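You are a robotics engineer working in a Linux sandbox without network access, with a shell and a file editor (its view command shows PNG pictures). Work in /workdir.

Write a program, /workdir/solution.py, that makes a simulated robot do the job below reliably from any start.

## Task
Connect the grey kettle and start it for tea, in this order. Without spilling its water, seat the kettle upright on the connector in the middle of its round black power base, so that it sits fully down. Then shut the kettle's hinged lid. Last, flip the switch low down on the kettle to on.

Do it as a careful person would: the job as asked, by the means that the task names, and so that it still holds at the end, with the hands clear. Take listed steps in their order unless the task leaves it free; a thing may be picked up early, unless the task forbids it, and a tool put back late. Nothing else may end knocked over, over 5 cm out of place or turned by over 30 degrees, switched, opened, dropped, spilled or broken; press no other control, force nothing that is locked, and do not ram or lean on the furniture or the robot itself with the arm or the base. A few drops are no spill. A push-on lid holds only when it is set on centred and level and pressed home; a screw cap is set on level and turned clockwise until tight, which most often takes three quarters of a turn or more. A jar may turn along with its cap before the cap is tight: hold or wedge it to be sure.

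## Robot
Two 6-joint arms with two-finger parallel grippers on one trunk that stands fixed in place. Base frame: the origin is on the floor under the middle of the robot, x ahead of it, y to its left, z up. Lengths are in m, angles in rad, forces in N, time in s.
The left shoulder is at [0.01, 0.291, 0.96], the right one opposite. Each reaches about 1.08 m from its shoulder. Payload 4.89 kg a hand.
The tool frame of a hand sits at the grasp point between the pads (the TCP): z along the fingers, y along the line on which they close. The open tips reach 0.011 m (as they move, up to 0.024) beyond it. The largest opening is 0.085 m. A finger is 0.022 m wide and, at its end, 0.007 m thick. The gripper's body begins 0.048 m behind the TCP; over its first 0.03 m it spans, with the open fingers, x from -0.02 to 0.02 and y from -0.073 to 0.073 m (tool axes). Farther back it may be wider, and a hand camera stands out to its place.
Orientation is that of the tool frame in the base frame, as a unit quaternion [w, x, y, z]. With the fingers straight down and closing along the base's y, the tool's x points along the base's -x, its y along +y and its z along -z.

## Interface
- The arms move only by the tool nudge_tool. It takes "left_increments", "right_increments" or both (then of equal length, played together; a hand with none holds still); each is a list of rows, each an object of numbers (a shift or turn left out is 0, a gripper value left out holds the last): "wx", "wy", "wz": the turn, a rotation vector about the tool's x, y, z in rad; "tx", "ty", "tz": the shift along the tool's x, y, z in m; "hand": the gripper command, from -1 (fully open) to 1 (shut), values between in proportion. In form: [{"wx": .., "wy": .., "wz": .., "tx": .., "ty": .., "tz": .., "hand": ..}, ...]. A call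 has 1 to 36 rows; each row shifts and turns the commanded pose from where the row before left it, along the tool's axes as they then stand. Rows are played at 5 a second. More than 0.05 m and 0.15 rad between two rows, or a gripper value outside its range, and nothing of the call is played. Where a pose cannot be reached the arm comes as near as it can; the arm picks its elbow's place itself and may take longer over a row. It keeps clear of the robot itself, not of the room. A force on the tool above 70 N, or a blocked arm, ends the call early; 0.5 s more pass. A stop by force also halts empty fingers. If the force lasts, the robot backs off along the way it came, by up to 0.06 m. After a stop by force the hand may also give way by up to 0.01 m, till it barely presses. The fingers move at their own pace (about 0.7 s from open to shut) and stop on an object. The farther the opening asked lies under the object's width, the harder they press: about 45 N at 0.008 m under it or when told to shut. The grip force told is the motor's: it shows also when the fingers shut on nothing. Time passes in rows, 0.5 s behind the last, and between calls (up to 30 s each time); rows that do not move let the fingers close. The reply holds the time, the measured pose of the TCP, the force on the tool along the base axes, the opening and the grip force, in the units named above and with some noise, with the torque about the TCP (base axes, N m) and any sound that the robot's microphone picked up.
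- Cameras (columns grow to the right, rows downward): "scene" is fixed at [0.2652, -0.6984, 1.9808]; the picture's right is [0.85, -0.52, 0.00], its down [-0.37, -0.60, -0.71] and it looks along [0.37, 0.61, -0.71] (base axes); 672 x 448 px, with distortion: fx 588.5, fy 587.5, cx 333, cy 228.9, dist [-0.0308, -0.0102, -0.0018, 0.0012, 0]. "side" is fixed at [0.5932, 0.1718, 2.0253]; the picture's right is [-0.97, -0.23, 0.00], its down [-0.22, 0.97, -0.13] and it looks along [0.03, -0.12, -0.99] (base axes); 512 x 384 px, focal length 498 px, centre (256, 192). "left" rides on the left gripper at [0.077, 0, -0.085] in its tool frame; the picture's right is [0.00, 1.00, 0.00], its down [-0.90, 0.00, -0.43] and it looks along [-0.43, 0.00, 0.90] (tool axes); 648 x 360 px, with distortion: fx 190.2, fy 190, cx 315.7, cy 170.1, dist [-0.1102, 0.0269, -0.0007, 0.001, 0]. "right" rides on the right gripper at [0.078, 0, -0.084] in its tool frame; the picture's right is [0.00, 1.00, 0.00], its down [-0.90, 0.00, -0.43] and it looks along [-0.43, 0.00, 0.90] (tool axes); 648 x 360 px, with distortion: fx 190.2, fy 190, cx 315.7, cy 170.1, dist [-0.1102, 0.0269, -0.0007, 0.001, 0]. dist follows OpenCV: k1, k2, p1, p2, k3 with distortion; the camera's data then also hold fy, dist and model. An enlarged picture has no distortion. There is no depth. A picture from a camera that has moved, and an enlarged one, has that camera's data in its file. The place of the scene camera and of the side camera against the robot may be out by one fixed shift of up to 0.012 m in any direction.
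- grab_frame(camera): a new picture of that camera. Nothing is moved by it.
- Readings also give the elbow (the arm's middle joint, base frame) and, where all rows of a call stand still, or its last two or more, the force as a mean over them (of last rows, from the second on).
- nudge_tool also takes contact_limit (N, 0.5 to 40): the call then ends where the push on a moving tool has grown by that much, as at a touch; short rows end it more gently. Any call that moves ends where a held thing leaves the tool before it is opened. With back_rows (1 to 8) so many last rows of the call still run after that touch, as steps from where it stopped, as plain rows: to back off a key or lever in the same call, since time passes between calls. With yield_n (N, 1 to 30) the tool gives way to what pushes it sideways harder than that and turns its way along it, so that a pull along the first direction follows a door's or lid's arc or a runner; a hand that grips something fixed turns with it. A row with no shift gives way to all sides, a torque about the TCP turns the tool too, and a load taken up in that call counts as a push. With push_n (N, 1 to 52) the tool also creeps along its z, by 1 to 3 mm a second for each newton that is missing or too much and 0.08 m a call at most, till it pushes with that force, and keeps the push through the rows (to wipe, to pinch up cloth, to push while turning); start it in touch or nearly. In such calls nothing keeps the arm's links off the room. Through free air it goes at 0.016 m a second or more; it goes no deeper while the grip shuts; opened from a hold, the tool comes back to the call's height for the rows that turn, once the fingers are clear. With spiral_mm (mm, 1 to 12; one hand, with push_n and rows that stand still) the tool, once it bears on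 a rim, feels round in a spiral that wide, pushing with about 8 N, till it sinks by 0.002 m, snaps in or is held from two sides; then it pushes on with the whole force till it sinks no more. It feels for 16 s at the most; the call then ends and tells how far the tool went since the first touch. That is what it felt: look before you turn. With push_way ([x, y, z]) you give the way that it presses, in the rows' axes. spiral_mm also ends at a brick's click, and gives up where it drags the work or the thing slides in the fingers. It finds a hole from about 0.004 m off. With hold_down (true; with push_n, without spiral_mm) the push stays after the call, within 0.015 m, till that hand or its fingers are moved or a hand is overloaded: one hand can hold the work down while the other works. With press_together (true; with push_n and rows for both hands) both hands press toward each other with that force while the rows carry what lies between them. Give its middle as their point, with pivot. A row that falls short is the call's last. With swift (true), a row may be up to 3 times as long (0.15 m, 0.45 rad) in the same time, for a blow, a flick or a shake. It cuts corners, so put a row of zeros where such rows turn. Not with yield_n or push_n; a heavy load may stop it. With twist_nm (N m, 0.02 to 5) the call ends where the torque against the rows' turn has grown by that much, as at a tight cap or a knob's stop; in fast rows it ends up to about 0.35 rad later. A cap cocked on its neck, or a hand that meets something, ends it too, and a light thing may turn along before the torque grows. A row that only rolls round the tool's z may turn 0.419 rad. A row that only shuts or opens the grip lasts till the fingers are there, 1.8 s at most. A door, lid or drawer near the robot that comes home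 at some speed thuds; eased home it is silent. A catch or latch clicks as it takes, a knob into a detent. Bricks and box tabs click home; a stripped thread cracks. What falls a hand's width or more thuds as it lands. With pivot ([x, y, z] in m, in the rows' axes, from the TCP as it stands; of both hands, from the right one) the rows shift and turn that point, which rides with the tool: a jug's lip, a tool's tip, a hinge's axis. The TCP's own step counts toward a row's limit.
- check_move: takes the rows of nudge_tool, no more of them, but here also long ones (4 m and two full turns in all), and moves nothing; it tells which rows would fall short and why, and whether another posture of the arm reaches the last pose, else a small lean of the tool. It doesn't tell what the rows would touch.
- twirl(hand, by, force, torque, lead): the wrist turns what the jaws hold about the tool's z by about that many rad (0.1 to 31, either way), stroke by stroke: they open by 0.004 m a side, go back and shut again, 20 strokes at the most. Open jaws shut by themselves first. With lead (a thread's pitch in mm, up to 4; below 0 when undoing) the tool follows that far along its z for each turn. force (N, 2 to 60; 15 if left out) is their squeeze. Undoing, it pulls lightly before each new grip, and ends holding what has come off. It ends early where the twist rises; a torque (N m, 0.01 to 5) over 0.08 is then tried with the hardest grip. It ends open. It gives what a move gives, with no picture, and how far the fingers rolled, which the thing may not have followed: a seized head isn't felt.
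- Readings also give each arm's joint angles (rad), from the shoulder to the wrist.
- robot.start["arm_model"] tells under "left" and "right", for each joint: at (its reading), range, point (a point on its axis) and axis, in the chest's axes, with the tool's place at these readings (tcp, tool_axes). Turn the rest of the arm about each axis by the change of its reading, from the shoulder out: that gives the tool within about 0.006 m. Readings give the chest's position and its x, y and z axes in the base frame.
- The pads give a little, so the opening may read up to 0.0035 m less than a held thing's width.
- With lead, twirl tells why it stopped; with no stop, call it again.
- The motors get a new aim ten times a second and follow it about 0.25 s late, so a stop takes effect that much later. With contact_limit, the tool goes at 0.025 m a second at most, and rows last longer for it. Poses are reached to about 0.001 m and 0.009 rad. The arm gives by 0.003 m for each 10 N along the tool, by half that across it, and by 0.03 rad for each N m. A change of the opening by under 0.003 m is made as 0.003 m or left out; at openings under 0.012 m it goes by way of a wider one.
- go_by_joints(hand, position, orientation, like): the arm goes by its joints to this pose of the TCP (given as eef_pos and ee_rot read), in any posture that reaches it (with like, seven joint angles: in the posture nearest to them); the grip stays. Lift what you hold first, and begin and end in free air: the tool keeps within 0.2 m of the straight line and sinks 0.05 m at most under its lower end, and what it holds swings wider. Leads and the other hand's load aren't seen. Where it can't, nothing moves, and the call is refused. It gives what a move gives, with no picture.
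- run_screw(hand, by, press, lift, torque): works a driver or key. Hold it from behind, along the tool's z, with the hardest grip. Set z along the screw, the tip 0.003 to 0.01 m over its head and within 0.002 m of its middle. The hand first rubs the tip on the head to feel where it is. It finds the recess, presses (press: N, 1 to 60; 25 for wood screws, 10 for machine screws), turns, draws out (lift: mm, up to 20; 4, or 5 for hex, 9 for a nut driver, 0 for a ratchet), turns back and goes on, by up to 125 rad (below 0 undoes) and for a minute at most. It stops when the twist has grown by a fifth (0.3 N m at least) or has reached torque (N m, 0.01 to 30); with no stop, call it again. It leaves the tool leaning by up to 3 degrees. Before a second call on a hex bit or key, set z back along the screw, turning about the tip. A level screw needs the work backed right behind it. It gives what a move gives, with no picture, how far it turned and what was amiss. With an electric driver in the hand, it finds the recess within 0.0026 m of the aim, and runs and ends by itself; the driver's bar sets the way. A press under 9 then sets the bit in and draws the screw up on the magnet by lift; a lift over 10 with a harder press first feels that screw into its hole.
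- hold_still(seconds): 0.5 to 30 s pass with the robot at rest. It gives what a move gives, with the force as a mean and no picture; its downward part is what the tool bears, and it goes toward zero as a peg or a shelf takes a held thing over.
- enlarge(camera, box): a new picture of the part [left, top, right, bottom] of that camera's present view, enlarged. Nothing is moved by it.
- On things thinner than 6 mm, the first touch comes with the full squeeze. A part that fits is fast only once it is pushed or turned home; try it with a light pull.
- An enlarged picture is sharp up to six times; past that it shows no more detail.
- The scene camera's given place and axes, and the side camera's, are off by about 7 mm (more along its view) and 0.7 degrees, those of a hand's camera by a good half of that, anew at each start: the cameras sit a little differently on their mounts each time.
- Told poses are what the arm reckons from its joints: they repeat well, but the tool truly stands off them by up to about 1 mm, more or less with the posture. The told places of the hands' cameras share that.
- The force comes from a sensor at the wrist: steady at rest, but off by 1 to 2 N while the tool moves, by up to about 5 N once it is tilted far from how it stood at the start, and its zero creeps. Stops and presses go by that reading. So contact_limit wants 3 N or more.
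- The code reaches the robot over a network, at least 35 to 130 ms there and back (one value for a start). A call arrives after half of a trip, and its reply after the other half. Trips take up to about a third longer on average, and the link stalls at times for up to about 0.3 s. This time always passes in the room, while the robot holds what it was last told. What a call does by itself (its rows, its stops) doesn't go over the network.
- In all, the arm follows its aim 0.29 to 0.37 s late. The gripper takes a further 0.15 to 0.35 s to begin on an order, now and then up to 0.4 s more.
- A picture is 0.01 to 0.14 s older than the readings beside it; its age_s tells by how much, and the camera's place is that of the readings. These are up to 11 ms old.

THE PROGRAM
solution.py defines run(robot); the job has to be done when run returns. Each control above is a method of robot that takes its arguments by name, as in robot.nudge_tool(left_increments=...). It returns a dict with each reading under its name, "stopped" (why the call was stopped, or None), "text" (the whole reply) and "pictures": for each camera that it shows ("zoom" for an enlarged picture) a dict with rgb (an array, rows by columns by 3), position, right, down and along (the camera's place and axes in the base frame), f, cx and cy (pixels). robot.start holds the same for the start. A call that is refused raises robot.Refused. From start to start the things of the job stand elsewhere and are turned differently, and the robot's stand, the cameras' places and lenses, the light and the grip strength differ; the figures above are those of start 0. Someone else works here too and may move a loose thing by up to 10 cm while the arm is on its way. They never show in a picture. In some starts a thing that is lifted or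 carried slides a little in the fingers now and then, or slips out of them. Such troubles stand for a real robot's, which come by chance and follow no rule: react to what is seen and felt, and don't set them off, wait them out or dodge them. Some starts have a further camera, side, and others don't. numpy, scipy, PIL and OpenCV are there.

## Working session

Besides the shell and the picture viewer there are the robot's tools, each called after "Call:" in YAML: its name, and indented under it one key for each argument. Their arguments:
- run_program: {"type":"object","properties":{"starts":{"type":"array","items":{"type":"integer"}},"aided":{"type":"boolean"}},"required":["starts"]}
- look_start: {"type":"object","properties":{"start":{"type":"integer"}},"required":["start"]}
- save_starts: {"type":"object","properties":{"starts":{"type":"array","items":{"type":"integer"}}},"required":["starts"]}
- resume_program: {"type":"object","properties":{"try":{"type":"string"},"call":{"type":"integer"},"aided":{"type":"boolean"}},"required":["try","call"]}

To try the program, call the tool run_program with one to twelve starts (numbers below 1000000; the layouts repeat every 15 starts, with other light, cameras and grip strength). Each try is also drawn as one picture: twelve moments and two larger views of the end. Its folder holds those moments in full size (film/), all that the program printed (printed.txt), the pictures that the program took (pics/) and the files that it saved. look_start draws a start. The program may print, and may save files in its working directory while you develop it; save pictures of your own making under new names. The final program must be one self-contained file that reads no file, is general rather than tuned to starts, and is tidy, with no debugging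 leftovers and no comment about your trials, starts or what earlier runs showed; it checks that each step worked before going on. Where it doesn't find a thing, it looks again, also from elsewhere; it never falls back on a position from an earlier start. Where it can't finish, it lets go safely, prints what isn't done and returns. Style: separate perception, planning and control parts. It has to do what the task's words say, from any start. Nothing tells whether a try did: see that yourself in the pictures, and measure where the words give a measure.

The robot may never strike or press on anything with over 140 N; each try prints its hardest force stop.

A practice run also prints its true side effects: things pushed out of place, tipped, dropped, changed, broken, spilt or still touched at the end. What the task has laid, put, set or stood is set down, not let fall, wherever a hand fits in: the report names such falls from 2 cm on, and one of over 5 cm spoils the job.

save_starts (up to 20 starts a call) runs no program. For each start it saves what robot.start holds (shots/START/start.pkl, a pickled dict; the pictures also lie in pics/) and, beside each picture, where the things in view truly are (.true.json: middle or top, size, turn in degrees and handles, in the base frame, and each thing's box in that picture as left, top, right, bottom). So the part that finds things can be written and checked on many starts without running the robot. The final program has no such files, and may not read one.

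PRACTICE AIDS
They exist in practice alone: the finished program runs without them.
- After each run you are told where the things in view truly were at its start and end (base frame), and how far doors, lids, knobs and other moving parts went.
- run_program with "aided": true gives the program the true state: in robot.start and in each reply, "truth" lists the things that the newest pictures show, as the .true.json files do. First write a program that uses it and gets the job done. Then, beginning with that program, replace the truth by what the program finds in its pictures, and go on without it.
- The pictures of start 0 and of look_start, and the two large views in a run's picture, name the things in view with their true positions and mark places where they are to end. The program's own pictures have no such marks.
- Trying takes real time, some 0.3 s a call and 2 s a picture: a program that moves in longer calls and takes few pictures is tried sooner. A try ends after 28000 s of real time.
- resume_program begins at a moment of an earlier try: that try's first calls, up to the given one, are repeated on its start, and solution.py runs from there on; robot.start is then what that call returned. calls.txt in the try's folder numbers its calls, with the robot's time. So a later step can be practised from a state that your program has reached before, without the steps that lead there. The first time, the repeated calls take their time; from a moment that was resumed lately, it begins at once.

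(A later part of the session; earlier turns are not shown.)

```bash
cd /workdir/src; cat b_see.py
```

```text
# ------------------------------------------------------------------------------------------------
# Perception
# ------------------------------------------------------------------------------------------------

BLACK, GREY, UNKNOWN, HIDDEN = range(4)
GOOD_FIT = 0.55

Room = namedtuple("Room", "front wall")  # x of the worktop's front edge, y of the wall on the left
Lane = namedtuple("Lane", "left right")  # y of the appliances on either side of the base


class View:
    """An enlarged picture from a hand's camera, with the tool's pose and opening at that time."""

    def __init__(self, picture, tool, opening, mount):
        self.rgb = np.asarray(picture["rgb"], np.float32)
        self.grey = self.rgb.mean(axis=2)
        self.soft = cv2.GaussianBlur(np.log(self.grey + 8), (0, 0), 1.5)
        self.sharp = cv2.GaussianBlur(np.sqrt(self.grey + 4), (0, 0), 0.8)
        self.told_origin = np.array(picture["position"], float)
        self.told_axes = np.array([picture[name] for name in ("right", "down", "along")], float)
        self.f, self.centre = picture["f"], np.array([picture["cx"], picture["cy"]])
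        self.tool = tool
        self.correct(mount)
        self.fingers = self.finger_mask(opening)

    def correct(self, mount):
        """Allow for the camera's mounting error: a shift and a turn in the tool's axes."""
        self.origin = self.told_origin + self.tool[1] @ mount[:3]
        self.axes = self.told_axes @ rotation(self.tool[1] @ mount[3:]).T

    def depth(self, points):
        return np.maximum((points - self.origin) @ self.axes[2], 0.01)

    def project(self, points):
        return self.centre + self.f * ((points - self.origin) @ self.axes[:2].T) / self.depth(points)[..., None]

    def on_worktop(self, pixels):
        rays = (pixels - self.centre) / self.f @ self.axes[:2] + self.axes[2]
        return self.origin + rays * ((WORKTOP - self.origin[2]) / rays[:, 2:])

    def finger_mask(self, opening):
        mask = np.zeros(self.grey.shape, np.uint8)
        boxes = [((-0.03, 0.021), (-0.2, 0.2), (-0.07, -0.02))]
        for side in (-1, 1):
            across = side * (opening / 2 + np.array([-0.002, 0.012]))
            boxes.append(((-0.013, 0.013), across, (-0.03, 0.026 - 0.12 * opening)))
        for box in boxes:
            corners = self.tool[0] + np.array(list(itertools.product(*box))) @ self.tool[1].T
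            cv2.fillConvexPoly(mask, cv2.convexHull(self.project(corners).astype(np.int32)), 1)
        return mask > 0

    def from_above(self, xs, ys, height):
        """The brightness on a level grid (rows go with y), NaN where the view doesn't show it."""
        points = np.stack(np.broadcast_arrays(xs[None, :], ys[:, None], height), axis=-1)
        return sample(np.where(self.fingers, np.nan, self.grey), self.project(points), outside=np.nan)

    def dark_limit(self):
        return 0.35 * np.percentile(self.grey, 92)


def sample(image, pixels, outside=None, order=1):
    border = {"mode": "nearest"} if outside is None else {"cval": outside}
    return map_coordinates(image, [pixels[..., 1] - 0.5, pixels[..., 0] - 0.5], order=order, **border)


def peak_offset(before, at, after):
    return np.clip(0.5 * (before - after) / np.minimum(before - 2 * at + after, -1e-6), -1, 1)


def grain_matches(views, reach):
    """Places on the worktop that two views both show: (view, pixels, other view, pixels)."""
    cell, half = 0.002, 20
    xs, ys = np.arange(0.3, 1.2, cell), np.arange(-0.45, 0.65, cell)
    search = int(reach / cell)
    grains, usable = [], []
    for view in views:
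        top = view.from_above(xs, ys, WORKTOP)
        dark = top < view.dark_limit()
        level = np.log(np.where(dark, top, view.dark_limit()) + 10).astype(np.float32)
        grains.append(cv2.GaussianBlur(level, (0, 0), 1.2) - cv2.GaussianBlur(level, (0, 0), 6))
        usable.append(cv2.erode(dark.astype(np.uint8), np.ones((2 * half + 1,) * 2)))
    matches, edge = [], half + search
    for a, b in itertools.combinations(range(len(views)), 2):
        pairs = []
        for i, j in itertools.product(range(edge, len(ys) - edge, 15), range(edge, len(xs) - edge, 15)):
            if not (usable[a][i, j] and usable[b][i, j]):
                continue
            score = cv2.matchTemplate(grains[b][i - edge:i + edge + 1, j - edge:j + edge + 1],
                                      grains[a][i - half:i + half + 1, j - half:j + half + 1], cv2.TM_CCOEFF_NORMED)
            v, u = np.unravel_index(score.argmax(), score.shape)
            if score[v, u] > 0.55 and 0 < min(u, v) and max(u, v) < 2 * search:
                slip = [u - search + peak_offset(*score[v, u - 1:u + 2]),
                        v - search + peak_offset(*score[v - 1:v + 2, u]), 0]
                here = np.array([xs[j], ys[i], WORKTOP])
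                pairs.append((here, here + cell * np.array(slip)))
        if pairs:
            pairs = np.array(pairs)
            matches.append((views[a], views[a].project(pairs[:, 0]), views[b], views[b].project(pairs[:, 1])))
    return matches


def calibrate(views):
    """The mounting error that makes the views agree on the worktop, and how many places agree."""
    mount, spread = np.zeros(6), np.repeat([0.004, 0.007], 3)

    def misses(trial):
        for view in views:
            view.correct(trial)
        gaps = [(a.on_worktop(in_a) - b.on_worktop(in_b))[:, :2].ravel() / 0.001 for a, in_a, b, in_b in matches]
        return np.concatenate(gaps + [trial / spread])

    matches = []
    misses(mount)
    for reach in (0.024, 0.008):
        matches = grain_matches(views, reach)
        mount = least_squares(misses, mount, loss="soft_l1", f_scale=0.7, x_scale=0.005).x
        gaps = misses(mount)[:-6].reshape(-1, 2)
    return mount, int(np.sum(np.linalg.norm(gaps, axis=1) < 1.5))


def measure_room(view):
    """Where the dark worktop ends at the front and on the left, or None."""
    xs, ys = np.arange(0.26, 0.8, 0.004), np.arange(-0.2, 0.9, 0.004)
    dark = view.from_above(xs, ys, WORKTOP) < view.dark_limit()
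    inside = xs[dark[ys < 0.45].mean(axis=0) > 0.5]
    if not len(inside):
        return None
    beside = ys[dark[:, (xs > inside[0] + 0.02) & (xs < inside[0] + 0.2)].mean(axis=1) > 0.6]
    return Room(inside[0], beside[-1]) if len(beside) else None


def measure_lane(view, base):
    """How near the bright appliances come to the base on either side. Narrow glare is left out."""
    xs = base[X] + np.arange(-0.14, 0.04, 0.004)
    gaps = np.arange(0.06, 0.34, 0.002)
    edges = []
    for side, height in ((1, 0.02), (-1, 0.10)):  # the toaster is bright from its foot, the grill at its lid
        bright = view.from_above(xs, base[Y] + side * gaps, WORKTOP + height) > view.dark_limit()
        solid = cv2.morphologyEx(bright.astype(np.uint8), cv2.MORPH_OPEN, np.ones((3, 15), np.uint8),
                                 borderType=cv2.BORDER_CONSTANT, borderValue=0)
        blocked = gaps[solid.any(axis=1) & (gaps >= BASE_RADIUS)]
        edges.append(base[Y] + side * (blocked[0] if len(blocked) else gaps[-1]))
    return Lane(*edges)


def lamp_is_lit(view, kettle):
    """Whether the switch's paddle shows a bright spot in a blue glow."""
    patch = sample_patch(view, paddle_top(kettle) - 0.008 * UP, 0.02)
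    glow = cv2.GaussianBlur(patch[..., 2] - patch[..., 0], (0, 0), 2)
    return bool(patch[..., 2].max() > 120 and glow.max() > 25)


def sample_patch(view, point, half):
    size = 2 * int(half * view.f / view.depth(point)) + 1
    return cv2.getRectSubPix(view.rgb, (size, size), tuple(map(float, view.project(point))))


def ring(radius, height, count=48):
    angles = np.linspace(0, 2 * np.pi, count, endpoint=False)
    return np.c_[radius * np.cos(angles), radius * np.sin(angles), np.full(count, height)]


def tube(line, radius):
    """Convex lengths of a round tube along a line of (x, z) points."""
    line = np.insert(np.array(line), 1, 0.0, axis=1)
    along = np.gradient(line, axis=0)
    across = np.cross(along / np.linalg.norm(along, axis=1)[:, None], [0, 1, 0])
    sections = [point + ring(radius, 0, 16)[:, :2] @ [normal, [0, 1, 0]] for point, normal in zip(line, across)]
    return [np.vstack(pair) for pair in zip(sections, sections[1:])]


class KettleModel:
    """The kettle as convex pieces. A bare one has only those that look the same from all sides."""

    ground, first_edged = UNKNOWN, 1  # the black foot makes no edge on the black worktop

    def __init__(self, bare=False):
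        def wall(degrees, z, inset=0.0):
            return (np.interp(z, (0.028, 0.195), (0.0789, 0.0607)) - inset) * unit(rad(degrees)) + z * UP

        def lip(reach, inset):
            return [(-reach, -0.004, 0.195), (-reach, 0.004, 0.195), wall(155, 0.195, inset), wall(205, 0.195, inset)]

        foot = np.vstack([ring(0.074, 0.001), ring(0.074, 0.016)])
        cone = np.vstack([ring(0.079, 0.016), ring(0.0789, 0.028), ring(0.0607, 0.195)])
        mouth = ring(0.0551, 0.195)
        if bare:
            self.body, self.fittings, self.lid = [(BLACK, foot), (GREY, cone), (BLACK, mouth)], [], []
        else:
            spout = np.array(lip(0.0812, 0.0) + [wall(180, 0.15)])
            self.body = [(BLACK, foot), (GREY, cone), (GREY, spout), (BLACK, mouth), (BLACK, np.array(lip(0.078, 0.003)))]
            handle = tube([(0.0615, 0.178), (0.0916, 0.180), (0.1066, 0.177), (0.1176, 0.168), (0.1231, 0.154),
                           (0.1281, 0.080), (0.1256, 0.065), (0.1166, 0.053), (0.1046, 0.047), (0.077, 0.041)], 0.0112)
            gauge = np.array([wall(degrees, z) for degrees in (-112, -92) for z in (0.044, 0.144)])
            paddle = np.array(list(itertools.product((0.098, 0.125), (-0.012, 0.012), (0.020, 0.026))))
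            self.fittings = handle + [gauge, paddle @ yawed(SWITCH_BEARING).T]
            dome = np.vstack([ring(0.0586, 0.0), ring(0.035, 0.0074), ring(0.01, 0.0104, 8), ring(0.053, -0.0066)])
            dome[:, 0] = np.maximum(dome[:, 0] - 0.060, -0.100)
            self.lid = [dome, KNOB + np.vstack([ring(0.013, -0.006, 16), ring(0.0104, 0.0, 16)])]
        self.tones = [tone for tone, _ in self.body] + [BLACK] * (len(self.fittings) + len(self.lid))

    def pieces(self, state):
        foot, axes = pose_of(state)
        swing = rotation([0, state[LID], 0])
        own = [piece for _, piece in self.body] + self.fittings + [HINGE + piece @ swing.T for piece in self.lid]
        return [foot + piece @ axes.T for piece in own]

    def back_to_front(self, pieces, view):
        distance = [apart(piece.mean(axis=0), view.origin) for piece in pieces]
        fittings = range(len(self.body), len(self.body) + len(self.fittings))
        behind = [i for i in fittings if distance[i] > distance[1]]
        return behind + [i for i in range(len(pieces)) if i not in behind]


class BaseModel:
    """The base's rim, which is a little lighter than what lies round it."""

    tones, ground, first_edged = [GREY], BLACK, 0

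    def pieces(self, state):
        return [state[:3] + ring(BASE_RADIUS, BASE_HEIGHT, 96)]

    def back_to_front(self, pieces, view):
        return [0]


KETTLE, BARE_KETTLE, BASE = KettleModel(), KettleModel(bare=True), BaseModel()


class Outline:
    """The edges that a model shows in a view, as points that are tied to the model's vertices.

    A point's sign tells whether the inside is the lighter side (1), the darker (-1) or either (0)."""

    def __init__(self, model, state, view, spacing):
        pieces = model.pieces(state)
        starts = np.cumsum([0] + [len(piece) for piece in pieces])
        vertices = np.vstack(pieces)
        pixels = view.project(vertices)
        step = spacing * view.f / view.depth(vertices).mean()
        background, hidden = len(pieces), len(pieces) + 1
        owner = np.full(view.grey.shape, background, np.uint8)
        found = []
        for i in model.back_to_front(pieces, view):
            corners = pixels[starts[i]:starts[i + 1]].astype(np.float32)
            a = starts[i] + cv2.convexHull(corners, returnPoints=False)[:, 0]
            b = np.roll(a, -1)
            cv2.fillConvexPoly(owner, np.round((pixels[a] - 0.5) * 16).astype(np.int32), i, shift=4)
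            length = np.r_[0, np.cumsum(np.linalg.norm(pixels[b] - pixels[a], axis=1))]
            place = np.interp(np.arange(step / 2, length[-1] - 1e-6, step), length, np.arange(len(length)))
            side = place.astype(int)
            found.append(np.c_[a[side], b[side], np.full(len(side), i), place - side])
        owner[view.fingers] = hidden
        found = np.vstack(found)
        (a, b, piece), share = found[:, :3].T.astype(int), found[:, 3:]
        along = pixels[b] - pixels[a]
        normals = along[:, ::-1] * [1, -1] / np.linalg.norm(along, axis=1)[:, None]
        inner, outer = (sample(owner, pixels[a] + share * along + s * normals, hidden, 0) for s in (-1.5, 1.5))
        tones = np.array(model.tones + [model.ground, HIDDEN])
        keep = (inner == piece) & (piece >= model.first_edged) & (tones[outer] != tones[piece]) & (outer != hidden)
        self.sign = np.where(tones[outer] == UNKNOWN, 0, tones[piece] - tones[outer])[keep]
        self.a, self.b, self.share, self.normals = a[keep], b[keep], share[keep], normals[keep]
        self.view = view
        self.points = self.placed(vertices)
        self.scale = view.f / view.depth(self.points)

    def placed(self, vertices):
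        return vertices[self.a] * (1 - self.share) + vertices[self.b] * self.share

    def evidence(self, shifts, reach):
        """For each shift of the model, the summed contrast across its edges, 1 a point at most."""
        pixels = self.view.project(self.points + shifts[:, None])
        across = self.normals * np.maximum(reach * self.scale, 1.5)[:, None]
        drop = np.tanh((sample(self.view.soft, pixels - across) - sample(self.view.soft, pixels + across)) / 0.35)
        return np.where(self.sign == 0, np.abs(drop) - 0.25, self.sign * drop).sum(axis=1)

    def nearest_edges(self, reach):
        """For each point, the best edge within reach across the outline: its pixel and its weight."""
        count = int(np.ceil(2 * max(2.0, reach * np.median(self.scale))))
        steps = np.arange(-count - 2, count + 3) / 2
        pixels = self.view.project(self.points)
        profile = sample(self.view.sharp, pixels[:, None] + steps[:, None] * self.normals[:, None])
        drop = profile[:, :-2] - profile[:, 2:]
        drop = np.where(self.sign[:, None] == 0, np.abs(drop), self.sign[:, None] * drop)
        before, at, after, steps = drop[:, :-2], drop[:, 1:-1], drop[:, 2:], steps[2:-2]
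        peaks = np.where((at > before) & (at >= after), at, 0)
        best = np.arange(len(pixels)), np.argmax(peaks * np.exp(-(2 * steps / count) ** 2), axis=1)
        offset = steps[best[1]] + peak_offset(before[best], at[best], after[best]) / 2
        return pixels + offset[:, None] * self.normals, np.clip((peaks[best] - 0.08) / 0.3, 0, 1)


def fit(model, state, free, views, reaches=(0.010, 0.006, 0.004, 0.0025)):
    """Move the free parts of a state till the model's outline lies on the pictures' edges.

    Returns the state and the share of the outline that lies on an edge."""
    state, free = np.array(state, float), list(free)

    def misses(values):
        state[free] = values
        vertices = np.vstack(model.pieces(state))
        return np.concatenate([((o.view.project(o.placed(vertices)) - pixels) * o.normals).sum(axis=1) / o.scale
                               for o, (pixels, _) in zip(outlines, edges)])

    for reach in reaches:
        outlines = [o for o in (Outline(model, state, view, 0.003) for view in views) if len(o.points) > 40]
        if not outlines:
            return state, 0.0
        edges = [o.nearest_edges(reach) for o in outlines]
        weight, start = np.concatenate([w for _, w in edges]), state[free]
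        best = least_squares(lambda values: np.r_[weight * misses(values), 0.003 * (values - start)] / 0.001,
                             start, loss="cauchy", f_scale=250 * reach, x_scale=0.01, max_nfev=10).x
        left_over = misses(best)
    return state, float(np.mean((np.abs(left_over) < 0.0015) & (weight > 0.1)))


def best_shift(model, state, views, half, step):
    """The score and the state of the level shift, within a square, that suits the views best."""
    line = np.arange(-half, half + 1e-6, step)
    shifts = np.array([(x, y, 0.0) for x in line for y in line])
    outlines = [Outline(model, state, view, 0.008) for view in views]
    score = sum(o.evidence(shifts, 0.6 * step) for o in outlines) / (sum(len(o.points) for o in outlines) + 30)
    return score.max(), np.r_[state[:3] + shifts[score.argmax()], state[3:]]


def best_fit(model, guesses, free, views):
    """Fit the best few of the scored guesses and return the best result."""
    leading = sorted(guesses, key=lambda guess: -guess[0])[:3]
    return max((fit(model, state, free, views) for _, state in leading), key=lambda result: result[1])


def scan(model, views, xs, ys):
    """Scored guesses at a round model's place on the worktop, one for each tile of the area."""
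    tile = 0.08
    return [best_shift(model, upright(x, y, WORKTOP), views, tile / 2, tile / 10)
            for x in np.arange(*xs, tile) for y in np.arange(*ys, tile)]


def search_base(views):
    return best_fit(BASE, scan(BASE, views, (0.5, 1.2), (-0.1, 0.5)), (X, Y), views)


def search_kettle(views):
    """The kettle anywhere on the worktop, with any yaw, its lid open or down."""
    places = sorted(scan(BARE_KETTLE, views, (0.4, 1.15), (-0.3, 0.5)), key=lambda guess: -guess[0])[:3]
    guesses = [best_shift(KETTLE, upright(*place[:3], yaw, lid), views, 0.012, 0.006)
               for _, place in places for yaw in np.arange(-np.pi, np.pi, rad(12)) for lid in (LID_OPEN, 0.0)]
    return best_fit(KETTLE, guesses, STANDING, views)


def track_kettle(views, expected, free=STANDING):
    """The kettle within a few centimetres and degrees of where it is expected."""
    guesses = []
    for turn, lid in itertools.product(rad(np.arange(-24, 25, 8)), (LID_OPEN, 0.0)):
        state = expected.copy()
        state[YAW] += turn
        state[LID] = lid
        guesses.append(best_shift(KETTLE, state, views, 0.03, 0.005))
    return best_fit(KETTLE, guesses, free, views)


def is_seated(kettle, base):
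    return apart(kettle, base) < 0.0075 and abs(kettle[Z] - SEAT) < 0.0035 and tilt_of(kettle) < rad(1.1)


def lid_is_shut(kettle):
    """An unlatched lid rests about three degrees open."""
    return kettle[LID] < rad(2.6)
```

```bash
cd /workdir/src; cat c_plan.py d_ctl.py
```

```text
# ------------------------------------------------------------------------------------------------
# Planning
# ------------------------------------------------------------------------------------------------

UPPER_ARM, FOREARM = 0.425, 0.392
WRIST_BEHIND_TCP, WRIST_LINK, WRIST_ASIDE = 0.242, 0.100, 0.134
ARM_REACH, ROLL_RANGE = 0.805, rad(171)
FINGERTIP = np.array([0.011, 0.0, 0.0235])  # the edge of the shut tips that leads when they lean
CARRY_HEIGHT = WORKTOP + BASE_HEIGHT + 0.017
TRAVEL_HEIGHT = WORKTOP + 0.43

# How the fingers sit in the handle: the TCP's place in the kettle's x and z, the roll and the opening.
Hold = namedtuple("Hold", "out height roll opening")
LOOSE = Hold(0.1236, 0.138, rad(70), 0.056)
SNUG = Hold(0.1212, 0.1362, rad(53), 0.050)
SETTLING = np.array([0.0009, -0.0022, -0.0008])  # of the foot, in the kettle's axes, as the fingers take its weight


def leaning(position, heading, tilt, roll=0.0):
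    """The tool pose that leans by tilt from straight down, pointing toward heading."""
    axes = yawed(heading) @ rotation([0, -tilt, 0]) @ np.diag([-1.0, 1.0, -1.0]) @ yawed(roll)
    return np.array(position, float), axes


def touching(point, heading, tilt):
    """The tool pose that has its shut fingertips at the point."""
    return compose(leaning(point, heading, tilt), (-FINGERTIP, np.eye(3)))


def hooking(kettle, hold, back=0.0, swing=0.0):
    """The tool pose with one finger through the handle from the side, or drawn back from there."""
    x = np.array([np.cos(hold.roll), 0.0, np.sin(hold.roll)])
    z = np.array([0.0, 1.0, 0.0])
    axes = rotation([-rad(6), 0, 0]) @ np.c_[x, np.cross(z, x), z]
    position = np.array([hold.out, 0.0, hold.height]) + (0.004 - back) * axes[:, 2]
    return compose(pose_of(kettle), (position, yawed(swing) @ axes))


def way_in(kettle):
    """From high up to where the fingers point at the handle and the camera sees it."""
    position, axes = hooking(kettle, LOOSE, back=0.11)
    return [(np.r_[position[:2], TRAVEL_HEIGHT], axes), (position, axes)]


def way_out(kettle):
    """From the loose hold out of the handle and back toward the robot, with the wrist swung in."""
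    clear = hooking(kettle, LOOSE, back=0.046, swing=rad(12))
    beside = shifted(clear, [-0.08, -0.025, 0.04])
    above = np.array([min(beside[0][X], 0.7), beside[0][Y], TRAVEL_HEIGHT])
    return [clear, beside, (above, clear[1])]


def pickup_yaw(y):
    """The kettle's yaw at which the hooking wrist stays between the robot's shoulder and its mast."""
    yaws = rad(np.arange(-155, -99))
    wrist = y + SNUG.out * np.sin(yaws) - (WRIST_BEHIND_TCP + 0.1) * np.cos(yaws)
    return yaws[np.argmin(np.abs(wrist - 0.135))]


def seating_yaw(base, lane):
    """The kettle's yaw on the base that leaves most room to the handle and to the wrist."""
    yaws = rad(np.arange(-152, -123))
    handle_room = base[Y] + 0.128 * np.sin(yaws) - 0.012 - lane.right
    wrist_room = lane.left - (base[Y] + SNUG.out * np.sin(yaws) - WRIST_BEHIND_TCP * np.cos(yaws) + 0.065)
    return yaws[np.argmax(np.minimum(np.maximum(handle_room, 0.01), wrist_room) + 0.1 * handle_room)]


def parking_place(kettle, room):
    """The nearest state in which the kettle can be turned freely and then hooked."""
    x = np.clip(kettle[X], max(room.front + 0.10, 0.485), max(room.front + 0.15, 0.485))
    y = np.clip(kettle[Y], -0.06, room.wall - 0.42)
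    return upright(x, y, WORKTOP, pickup_yaw(y), kettle[LID])


def carry_route(start, goal, room):
    """The kettle's states from over its start, along the free front strip and up the lane."""
    x = min(start[X], room.front + 0.145)
    route = [upright(x, start[Y], CARRY_HEIGHT, start[YAW]),
             upright(x, goal[Y], CARRY_HEIGHT, pickup_yaw(goal[Y] - 0.085))]
    if goal[X] > x + 0.2:
        route.append(upright(x + 0.15, goal[Y], CARRY_HEIGHT, goal[YAW]))
    return route + [upright(goal[X], goal[Y], CARRY_HEIGHT, goal[YAW])]


def pinching(axis, heading, height=0.0, out=0.0):
    """The tool pose that pinches the handle's top corner from above, pointing toward the axis."""
    position = np.array([axis[X], axis[Y], WORKTOP + 0.172 + height]) - (0.118 + out) * unit(heading)
    return leaning(position, heading, rad(18))


class Reach:
    """Which poses an arm can take without stretching out or meeting the wall."""

    def __init__(self, shoulder, room):
        self.shoulder, self.room = shoulder, room
        self.side = np.sign(shoulder[Y])

    def bearing(self, pose):
        """The direction of the arm's upright plane."""
        wrist = pose[0] - WRIST_BEHIND_TCP * pose[1][:, 2] - self.shoulder
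        aside = WRIST_ASIDE / max(np.hypot(wrist[X], wrist[Y]), WRIST_ASIDE)
        return np.arctan2(wrist[Y], wrist[X]) + self.side * np.arcsin(aside)

    def allows(self, pose, flipped=False):
        forward, normal = unit(self.bearing(pose)), unit(self.bearing(pose) + np.pi / 2)
        link = np.cross(pose[1][:, 2], normal) * (1 if flipped else -1)
        forearm_end = (pose[0] - WRIST_BEHIND_TCP * pose[1][:, 2] + WRIST_LINK * link / np.linalg.norm(link)
                       + self.side * WRIST_ASIDE * normal) - self.shoulder
        span = np.linalg.norm(forearm_end)
        if span > ARM_REACH:
            return False
        rise = (np.arctan2(forearm_end[Z], forearm_end @ forward)
                + np.arccos(min(1.0, (UPPER_ARM ** 2 + span ** 2 - FOREARM ** 2) / (2 * UPPER_ARM * span))))
        elbow = UPPER_ARM * np.cos(rise) * forward
        return self.shoulder[Y] + max(forearm_end[Y], elbow[Y]) < self.room.wall - 0.07

    def can_hook(self, kettle):
        parked = parking_place(kettle, self.room)
        return (apart(kettle, parked) < 0.03 and -rad(18) < wrap(kettle[YAW] - parked[YAW]) < rad(10)
                and all(self.allows(pose, flipped=True) for pose in way_in(kettle)))

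    def least_tilt(self, pose_at, tilt):
        """The least tilt, from the given one up, at which pose_at(tilt) is in reach."""
        tilts = tilt + rad(np.arange(0, 21, 2))
        return next((tilt for tilt in tilts if self.allows(pose_at(tilt))), tilts[-1])

    def facing(self, target, tilt, distance):
        """The tool pose whose camera sees the target from the front, clear of the fingers."""
        def pose_at(tilt):
            return compose(leaning(target, 0.0, tilt), (np.array([-0.03, 0.0, 0.085 - distance]), np.eye(3)))

        return pose_at(self.least_tilt(pose_at, tilt))


# The tool's heading where it comes down beside the lid, where it grips and where it lets go.
Turn = namedtuple("Turn", "descent start end")
HIGH_HOVER, LOW_HOVER, HOVER_OUT = 0.18, 0.06, 0.012


def turn_stroke(kettle, goal, turn):
    """The tool's poses while it turns the kettle and, early in the stroke, slides it to the goal."""
    count = int(max(abs(turn.end - turn.start) / rad(5), apart(kettle, goal) / 0.004)) + 4
    shares = np.linspace(0, 1, count)
    slid = np.minimum(1, shares * max(1, abs(turn.end - turn.start) / rad(60)))
    return [pinching(kettle + s * (goal - kettle), turn.start + share * (turn.end - turn.start))
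            for share, s in zip(shares, slid)]


def orbit(kettle, turn):
    """The tool's poses low round the lid, from where it came down to over the handle."""
    headings = np.linspace(turn.descent, turn.start, int(abs(turn.descent - turn.start) / rad(15)) + 2)
    return [pinching(kettle, heading, LOW_HOVER, HOVER_OUT) for heading in headings]


def plan_turn(kettle, goal, reach):
    """A turn to the goal within the arm's reach and its roll joint's range, or None."""
    end = wrap(goal[YAW] + np.pi)
    nearest = end + wrap(kettle[YAW] + np.pi - end)
    for heading in (nearest, nearest - 2 * np.pi * np.sign(nearest - end)):
        bearing = reach.bearing(pinching(kettle, heading))
        start = np.clip(heading, bearing - ROLL_RANGE, bearing + ROLL_RANGE)
        if abs(start - heading) > rad(10):
            continue
        for descent in start + np.sign(end - start) * rad(np.arange(0, 121, 15)):
            turn = Turn(descent, start, end)
            poses = [pinching(kettle, descent, HIGH_HOVER, HOVER_OUT)] + orbit(kettle, turn) + turn_stroke(kettle, goal, turn)
            if all(reach.allows(pose) for pose in poses):
                return turn
    return None


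# ------------------------------------------------------------------------------------------------
# Control
# ------------------------------------------------------------------------------------------------

ROW_TIME, MAX_ROWS = 0.2, 36
GIVE_PER_NEWTON, GIVE_PER_NEWTON_METRE = 0.00017, 0.028
WIDE_BOX = [170, 5, 462, 240]

# The wrist works pointing down, or flipped so that the tool lies level under the forearm.
# It changes between the two high up, near the robot: (pose, joint angles near that posture).
POINTING = leaning((0.34, 0.10, WORKTOP + 0.48), 0.0, rad(18)), [0.6, -0.3, 0.0, 1.4, 1.4, 1.7, 0.6]
FLIPPED = hooking(upright(0.49, 0.15, WORKTOP + 0.34, rad(-135)), LOOSE), [0.0, -0.4, 0.0, 1.5, -0.4, -0.8, -0.6]


def read_pose(reply, side):
    w, x, y, z = reply[side + "_ee_rot"]
    return np.array(reply[side + "_eef_pos"], float), Rotation.from_quat([x, y, z, w]).as_matrix()


def eased(start, end, speed):
    """Poses from start to end, one for each row, that set off and arrive softly."""
    shift, turn = end[0] - start[0], rotation_vector(start[1].T @ end[1])
    count = int(max(np.linalg.norm(shift) / speed, np.linalg.norm(turn) / min(0.7, 10 * speed)) / ROW_TIME) + 3
    pace = np.minimum(np.minimum(np.arange(1, count + 1), np.arange(count, 0, -1)), 3)
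    return [(start[0] + share * shift, start[1] @ rotation(share * turn)) for share in np.cumsum(pace) / pace.sum()]


class Arm:
    """One arm: its last readings, and the pose that its rows have commanded so far (aim)."""

    def __init__(self, robot, side):
        self.robot, self.side, self.flipped = robot, side, False
        self.clicks = 0
        self.unloaded = None  # round a carry: the empty hand's force and torque, in the tool's axes
        start = robot.start
        first_joint = np.array(start["arm_model"][side]["point"][0])
        self.shoulder = np.array(start["chest position"]) + first_joint @ np.array(start["chest axes"])
        self.read(start)
        self.aim = self.pose

    def read(self, reply):
        self.pose = read_pose(reply, self.side)
        self.wrench = np.array([reply[self.side + "_contact_force"], reply[self.side + "_wrist_torque"]], float)
        self.clicks += "click" in str(reply.get("heard"))
        self.opening = reply[self.side + "_width"]
        self.joints = reply[self.side + "_joint angles"]

    def tare(self):
        self.rest(1.0)
        self.unloaded = self.wrench @ self.pose[1]

    def load(self):
        """The force and the torque that have come onto the hand since it was tared."""
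        return np.zeros((2, 3)) if self.unloaded is None else self.wrench - self.unloaded @ self.pose[1].T

    def weight(self):
        return -self.load()[0, Z]

    def forget_aim(self):
        """A stop makes the pose of that moment the commanded one, and a load sags the arm from there."""
        force, torque = self.load()
        self.aim = self.pose[0] - GIVE_PER_NEWTON * force, rotation(-GIVE_PER_NEWTON_METRE * torque) @ self.pose[1]

    def play(self, aims, opening=None, touch=None):
        """Command the poses, one a row. Returns whether the arm got to the last."""
        options = {} if touch is None else {"contact_limit": touch}
        for first in range(0, len(aims), MAX_ROWS):
            rows = []
            for aim in aims[first:first + MAX_ROWS]:
                shift, turn = compose(inverse(self.aim), aim)
                rows.append(dict(zip(("tx", "ty", "tz", "wx", "wy", "wz"), map(float, np.r_[shift, rotation_vector(turn)]))))
                self.aim = aim
            if opening is not None:
                rows[0]["hand"] = float(1 - 2 * opening / FULL_OPENING)
            reply = self.robot.nudge_tool(**{self.side + "_increments": rows}, **options)
            self.read(reply)
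            if reply["stopped"] or np.linalg.norm(self.aim[0] - self.pose[0]) > 0.015:
                self.forget_aim()
                return False
        return True

    def move(self, *poses, speed=0.2, exact=False, **options):
        """Go through the poses. An exact move makes up for how far the arm now sags under its aim."""
        sag = compose(inverse(self.pose), self.aim)
        aims = [self.aim]
        for pose in poses:
            aims += eased(aims[-1], compose(pose, sag) if exact else pose, speed)
        return self.play(aims[1:], **options)

    def grip(self, opening):
        self.play([self.aim], opening=opening)

    def rest(self, seconds=0.5):
        self.read(self.robot.hold_still(seconds=seconds))

    def swing(self, pose, heading):
        """Go to a downward pose, rolling the way that keeps the last joint within its range."""
        now = np.sign(self.shoulder[Y]) * (self.joints[-1] - self.joints[0])
        shares = np.linspace(0, 1, int(abs(heading - now) / rad(100)) + 2)[1:-1]
        between = [leaning(self.pose[0] + s * (pose[0] - self.pose[0]), now + s * (heading - now), 0.0) for s in shares]
        return self.move(*between, pose)

    def set_wrist(self, flipped):
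        """From high up, change between the wrist's two postures."""
        if flipped == self.flipped:
            return
        self.move((FLIPPED if self.flipped else POINTING)[0])
        (position, axes), like = FLIPPED if flipped else POINTING
        x, y, z, w = map(float, Rotation.from_matrix(axes).as_quat())
        self.read(self.robot.go_by_joints(hand=self.side, position=position.tolist(), orientation=[w, x, y, z], like=like))
        self.aim, self.flipped = self.pose, self.joints[-2] < 0


class Eye:
    """The camera on an arm."""

    def __init__(self, robot, arm):
        self.robot, self.arm, self.mount = robot, arm, np.zeros(6)
        self.lens = robot.start["pictures"][arm.side]
        axes = np.array([self.lens[name] for name in ("right", "down", "along")]).T
        self.in_tool = compose(inverse(arm.pose), (np.array(self.lens["position"]), axes))

    def box_round(self, points):
        origin, axes = compose(self.arm.pose, self.in_tool)
        local = (points - origin) @ axes
        slopes = np.clip(local[:, :2] / np.maximum(local[:, 2:], 0.01), -1.4, 1.4)
        k1, k2 = self.lens["dist"][:2] if "dist" in self.lens else (0.0, 0.0)
        square = (slopes ** 2).sum(axis=1, keepdims=True)
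        pixels = self.lens["f"] * slopes * (1 + k1 * square + k2 * square ** 2) + [self.lens["cx"], self.lens["cy"]]
        limit = [self.lens["rgb"].shape[1], WIDE_BOX[3]]
        low = np.clip(pixels.min(axis=0) - 14, 0, np.subtract(limit, 60))
        high = np.clip(pixels.max(axis=0) + 14, low + 60, limit)
        return [int(value) for value in np.r_[low, high]]

    def look(self, model=None, state=None):
        """A view of all that the fingers leave free, or one enlarged round a thing."""
        self.arm.rest()
        box = WIDE_BOX if model is None else self.box_round(np.vstack(model.pieces(state)))
        picture = self.robot.enlarge(camera=self.arm.side, box=box)["pictures"]["zoom"]
        return View(picture, self.arm.pose, self.arm.opening, self.mount)
```

```bash
cd /workdir/src; cat e_job.py
```

```text
# ------------------------------------------------------------------------------------------------
# The job
# ------------------------------------------------------------------------------------------------

# Places for the left hand to look from: TCP (x, y, height over the worktop), heading, tilt, roll.
FRONT_STATIONS = [((0.34, 0.10, 0.48), 0, 18, 0), ((0.45, 0.22, 0.48), -60, 20, 0), ((0.40, 0.03, 0.44), 45, 30, 0)]
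LANE_STATIONS = [((0.66, 0.20, 0.44), 0, 20, 0), ((0.60, 0.20, 0.44), 0, 28, 80)]
OTHER_STATIONS = [((0.52, 0.05, 0.46), 20, 35, 0), ((0.42, 0.05, 0.48), -40, 15, 0), ((0.55, 0.26, 0.46), -10, 25, 0)]


class Setback(Exception):
    """A step did not work. The hands are free and high up, so it can be tried again."""


class Stuck(Exception):
    """The hand cannot move on without dragging the kettle along."""


def station(position, heading, tilt, roll):
    return leaning(np.add(position, WORKTOP * UP), rad(heading), rad(tilt), rad(roll))


class Job:
    def __init__(self, robot):
        self.left, self.right = Arm(robot, "left"), Arm(robot, "right")
        self.eye = Eye(robot, self.left)
        self.room = self.reach = self.lane = self.base = self.kettle = None
        self.held = self.borne = None  # while the kettle hangs on the hand: its pose in the tool's frame, its weight

    # Looking

    def views_from(self, stations):
        self.left.set_wrist(flipped=False)
        views = []
        for place in stations:
            self.left.swing(station(*place), rad(place[1] - place[3]))
            views.append(self.eye.look())
        return views

    def park(self, arm):
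        y = -0.5 if arm is self.right else min(0.32, self.room.wall - 0.25)
        arm.swing(leaning((0.3, y, WORKTOP + 0.46), 0.0, 0.0), 0.0)

    def survey(self):
        """Calibrate the camera, measure the worktop's edges and take a first look for the kettle."""
        self.park(self.right)
        views = self.views_from(LANE_STATIONS + FRONT_STATIONS[::-1])
        self.eye.mount, agreeing = calibrate(views)
        if agreeing < 80:
            views = self.views_from(OTHER_STATIONS) + views
            self.eye.mount, agreeing = calibrate(views)
        self.room = next(filter(None, map(measure_room, views[::-1])), None)
        if agreeing < 30 or self.room is None:
            raise Setback("the worktop was not made out")
        self.reach = Reach(self.left.shoulder, self.room)
        kettle, quality = search_kettle(views[-3:])
        self.kettle = kettle if quality > GOOD_FIT else None

    def find_kettle(self):
        for stations in (FRONT_STATIONS, OTHER_STATIONS):
            views = self.views_from(stations)
            kettle, quality = search_kettle(views)
            if quality < GOOD_FIT or kettle[X] > self.room.front + 0.25:
                kettle, quality = fit(KETTLE, kettle, FLOATING, views, (0.02, 0.014, 0.010, 0.006, 0.004, 0.0025))
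            if quality > GOOD_FIT:
                return kettle
        raise Setback("the kettle was not found")

    def find_base(self):
        for stations in (LANE_STATIONS, OTHER_STATIONS):
            base, _ = search_base(self.views_from(stations))
            position, axes = self.reach.facing(base[:3], rad(27), 0.5)
            self.left.move((np.r_[position[:2], max(position[Z], WORKTOP + 0.39)], axes))
            base, quality = fit(BASE, base, (X, Y), [self.eye.look(BASE, base)])
            if quality > GOOD_FIT:
                self.base, self.lane = base, measure_lane(self.eye.look(), base)
                return
        raise Setback("the power base was not found")

    def check_kettle(self, expected):
        """Measure the kettle again from where the hand is. Returns whether it is about there."""
        kettle, quality = track_kettle([self.eye.look(KETTLE, expected)], expected)
        self.kettle = kettle if quality > GOOD_FIT else None
        return self.kettle is not None

    def still_there(self, kettle):
        """Whether the kettle is seen to stand as it did."""
        seen, quality = track_kettle([self.eye.look(KETTLE, kettle)], kettle)
        return quality > GOOD_FIT and apart(seen, kettle) < 0.006 and abs(wrap(seen[YAW] - kettle[YAW])) < rad(4.5)

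    def inspect(self):
        """Measure the kettle in the lane, with its tilt and its lid, from high and from low."""
        self.left.set_wrist(flipped=False)
        expected, views = self.kettle, []
        for tilt, distance in ((35, 0.50), (58, 0.46)):
            self.left.move(self.reach.facing(on_kettle(expected, 0.13 * UP), rad(tilt), distance))
            views.append(self.eye.look(KETTLE, expected))
        kettle, quality = track_kettle(views, expected, FLOATING + (LID,))
        self.kettle = kettle if quality > GOOD_FIT else None
        if self.kettle is None:
            raise Setback("the kettle is not where it was put")
        return views

    # Turning the kettle where it stands

    def turn_kettle(self):
        goal = parking_place(self.kettle, self.room)
        for arm in (self.left, self.right):
            reach = Reach(arm.shoulder, self.room)
            if plan_turn(self.kettle, goal, reach):
                break
        else:
            raise Setback("the kettle's handle is out of reach")
        self.left.set_wrist(flipped=False)
        if arm is self.right:
            self.park(self.left)
        try:
            self.pinch_and_turn(arm, reach, goal)
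        finally:
            if arm is self.right:
                self.kettle = None
                self.park(arm)

    def pinch_and_turn(self, arm, reach, goal):
        def confirm():
            seen = self.kettle
            if arm is self.left and not (self.check_kettle(seen) and apart(self.kettle, seen) < 0.015):
                raise Setback("the kettle has moved")

        turn = plan_turn(self.kettle, goal, reach)
        hover = pinching(self.kettle, turn.descent, HIGH_HOVER, HOVER_OUT)
        arm.swing(hover, turn.descent)
        arm.grip(0.056)
        confirm()
        descent = [hover] + orbit(self.kettle, turn)
        try:
            if not arm.move(*descent[1:], speed=0.12):
                raise Setback("the hand was stopped on its way to the handle")
            confirm()
            self.pinch(arm, turn)
        except Setback:
            self.kettle = None
            arm.move(*descent[::-1], speed=0.12, opening=0.056)
            raise
        offset = arm.pose[0] - pinching(self.kettle, turn.start)[0]
        stroke = [shifted(pose, offset * (1 - i / 8) * (i < 8)) for i, pose in enumerate(turn_stroke(self.kettle, goal, turn))]
        turned = arm.play(stroke, touch=25)
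        arm.grip(0.056)
        outward = -HOVER_OUT * arm.pose[1][:, 2] * [1, 1, 0] / np.sin(rad(18))
        arm.move(shifted(arm.pose, LOW_HOVER * UP + outward), shifted(arm.pose, HIGH_HOVER * UP + outward), speed=0.12)
        self.kettle = None
        if turned and arm is self.left:
            self.check_kettle(goal)

    def pinch(self, arm, turn):
        position = pinching(self.kettle, self.kettle[YAW] + np.pi)[0]
        pose = position, pinching(self.kettle, turn.start)[1]
        if not (arm.move(shifted(pose, 0.045 * UP)) and arm.move(pose, touch=6)):
            raise Setback("the fingers met something over the handle")
        arm.grip(0.0)
        if not 0.015 < arm.opening < 0.034:
            arm.grip(0.056)
            raise Setback("the fingers missed the handle")

    # Carrying the kettle

    def hook(self, in_lane):
        """Put a finger through the handle and lift the kettle to carrying height."""
        arm, kettle = self.left, self.kettle
        arm.set_wrist(flipped=True)
        arm.grip(LOOSE.opening)
        approach = way_out(kettle)[::-1] if in_lane else way_in(kettle)
        arrived = arm.move(*approach, speed=0.15)
        if arrived and not in_lane:
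            arrived = self.still_there(kettle) and arm.move(hooking(kettle, LOOSE, back=0.045), exact=True, touch=8)
        if not (arrived and arm.move(hooking(kettle, LOOSE), exact=True, touch=5)):
            self.kettle = None
            arm.move(*approach[::-1], speed=0.1)
            raise Setback("the finger did not get through the handle")
        arm.tare()
        arm.move(hooking(kettle, SNUG), speed=0.03, opening=SNUG.opening)
        self.held = compose(inverse(arm.pose), compose(pose_of(kettle), (SETTLING, np.eye(3))))
        arm.move(shifted(arm.aim, (max(CARRY_HEIGHT - kettle[Z], 0.01) + 0.006) * UP), speed=0.03)
        self.check_hold()

    def hanging(self):
        return state_of(compose(self.left.pose, self.held), self.kettle[LID])

    def check_hold(self):
        """Make sure that the hand bears the kettle."""
        self.left.rest()
        self.borne = self.left.weight()
        if self.borne < 6:
            self.let_go(self.hanging())
            raise Setback("the kettle is not on the hand")

    def carry_to(self, state, speed):
        """Returns whether the kettle got there. It is levelled again after each stop on the way."""
        def go(goal, **options):
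            return self.left.move(compose(pose_of(goal), inverse(self.held)), exact=True, **options)

        for _ in range(5):
            if go(state, speed=speed, touch=20):
                return True
            now = self.hanging()
            go(upright(now[X], now[Y], max(now[Z], state[Z]), now[YAW]), speed=0.04)
            self.check_hold()
        return False

    def carry_along(self, route):
        """Returns how many of the route's states were reached."""
        for done, state in enumerate(route):
            if not self.carry_to(state, speed=0.05):
                return done
            self.check_hold()
        return len(route)

    def sink(self, kettle, bearing):
        """Go down in small steps till the hand bears no more than so much. Returns the kettle's state."""
        arm = self.left
        height = arm.pose[0][Z]
        for _ in range(40):
            if arm.weight() < bearing:
                break
            arm.move(shifted(arm.aim, -0.002 * UP))
        return upright(kettle[X], kettle[Y], kettle[Z] + arm.pose[0][Z] - height, kettle[YAW], kettle[LID])

    def feel_for_dish(self, goal):
        """Lower the kettle till it touches, at the goal and else round it. Returns its state in the dish, or None."""
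        for aside in ((0, 0), (0, 0.007), (0, -0.007), (0, 0), (0.006, 0), (-0.006, 0)):
            over = upright(*on_kettle(goal, np.r_[aside, BASE_HEIGHT + WORKTOP + 0.006 - SEAT]), goal[YAW])
            for _ in range(4):
                self.carry_to(over, speed=0.02)
                if apart(self.hanging(), over) < 0.0015 and tilt_of(self.hanging()) < rad(0.5):
                    break
            self.check_hold()
            touched = self.sink(self.hanging(), self.borne - 4)
            if -0.007 < touched[Z] - SEAT < 0.003:
                return touched
            self.carry_to(upright(touched[X], touched[Y], over[Z], touched[YAW]), speed=0.02)
        return None

    def let_go(self, kettle):
        """Take the finger out of the resting kettle's handle, giving way where it rubs, and go up."""
        arm, self.held, self.kettle = self.left, None, None
        for _ in range(10):
            if not arm.move(hooking(kettle, LOOSE), speed=0.02, exact=True, opening=LOOSE.opening):
                continue
            push = arm.load()[0]
            clear, beside, above = way_out(kettle)
            if np.linalg.norm(push) > 3.5:
                kettle[:3] += 0.003 * push / np.linalg.norm(push)
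            elif arm.move(clear, beside, touch=5):
                arm.unloaded = None
                arm.move(above, speed=0.15)
                return
            else:
                kettle[Z] -= 0.003
        raise Stuck("the finger does not come out of the handle")

    def set_down(self, kettle):
        resting = self.sink(kettle, 4)
        self.let_go(resting.copy())
        return resting

    def put_back(self, route):
        """Carry the kettle back along its route and stand it on the worktop."""
        now = self.hanging()
        if self.carry_along([upright(now[X], now[Y], CARRY_HEIGHT, now[YAW])] + route[::-1]) > len(route):
            self.carry_to(upright(route[0][X], route[0][Y], WORKTOP + 0.008, route[0][YAW]), speed=0.02)
        self.set_down(self.hanging())

    def carry_to_base(self):
        self.find_base()
        goal = upright(self.base[X], self.base[Y], SEAT, seating_yaw(self.base, self.lane))
        self.hook(in_lane=False)
        route = carry_route(self.kettle, goal, self.room)
        done = self.carry_along(route)
        touched = self.feel_for_dish(goal) if done == len(route) else None
        if touched is None:
            self.put_back(route[:max(done, 1)])
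            raise Setback("the kettle did not go down into the base")
        self.kettle = self.set_down(touched)
        self.inspect()

    def carry_off_base(self):
        start = self.kettle
        self.hook(in_lane=True)
        self.put_back(carry_route(parking_place(start, self.room), start, self.room))

    # The three steps; each returns whether its result was seen, and is repeated if it was not

    def seat_kettle(self):
        if self.room is None:
            self.survey()
        if self.kettle is None:
            self.kettle = self.find_kettle()
        if self.base is not None and apart(self.kettle, self.base) < 0.13:
            self.inspect()
            if not is_seated(self.kettle, self.base):
                self.carry_off_base()
        elif not self.reach.can_hook(self.kettle):
            self.turn_kettle()
        else:
            self.carry_to_base()
        return self.kettle is not None and self.base is not None and is_seated(self.kettle, self.base)

    def shut_lid(self, force):
        arm = self.left
        arm.grip(0.0)
        if self.kettle is None:
            self.kettle = self.find_kettle()
            self.inspect()
        tilt = self.reach.least_tilt(lambda tilt: touching(knob_top(self.kettle) + 0.03 * UP, 0.0, tilt), rad(52))
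        if self.kettle[LID] > rad(20):
            knob, outward = knob_top(self.kettle), unit(self.kettle[YAW])
            before = touching(knob + 0.03 * outward, 0.0, tilt)
            arm.move(before)
            arm.move(shifted(before, -0.075 * outward), touch=12)
            arm.rest(1.5)
            arm.move(shifted(before, 0.03 * UP))
            self.inspect()
        if self.kettle[LID] < rad(20):
            knob = touching(knob_top(self.kettle), 0.0, tilt)
            arm.move(shifted(knob, 0.05 * UP), shifted(knob, 0.008 * UP))
            arm.move(shifted(knob, -0.018 * UP), speed=0.007, touch=force)
            arm.move(shifted(knob, 0.05 * UP), speed=0.1)
            self.inspect()
        return lid_is_shut(self.kettle)

    def switch_on(self, force):
        arm = self.left
        if self.kettle is None:
            self.kettle = self.find_kettle()
            self.inspect()
        heading = np.clip(wrap(self.kettle[YAW] + SWITCH_BEARING + np.pi), rad(-8), rad(20))
        paddle = touching(paddle_top(self.kettle), heading, rad(32))
        above = shifted(paddle, [-0.06, 0.0, 0.26])
        arm.move(above, shifted(paddle, 0.05 * UP), shifted(paddle, 0.012 * UP), speed=0.15)
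        arm.move(shifted(paddle, -(0.008 + 0.0002 * force) * UP), speed=0.01, touch=force)
        arm.move(shifted(paddle, 0.05 * UP), above, speed=0.15)
        return any([lamp_is_lit(view, self.kettle) for view in self.inspect()])

    def clear_hands(self):
        if self.held is not None:
            self.set_down(self.hanging())
        if not self.left.flipped:
            self.left.swing(POINTING[0], 0.0)


def attempt(tries):
    """Run the tries in turn till one reports success."""
    for one_try in tries:
        try:
            if one_try():
                return True
        except Setback as setback:
            print("Setback:", setback)
    return False


def run(robot):
    job = Job(robot)
    steps = [("seat the kettle on its base", [job.seat_kettle] * 12),
             ("shut the lid", [lambda force=force: job.shut_lid(force) for force in (20, 30, 40, 40)]),
             ("switch the kettle on", [lambda force=force: job.switch_on(force) for force in (18, 24, 32)])]
    try:
        try:
            while steps and attempt(steps[0][1]):
                steps.pop(0)
        except robot.Refused as refusal:
            print("The robot refused a move:", refusal)
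        job.clear_hands()
    except (Stuck, robot.Refused) as trouble:
        print("The hand is not clear:", trouble)
    print("Not done: " + "; ".join(name for name, _ in steps) if steps else "The kettle is seated, shut and on.")
```

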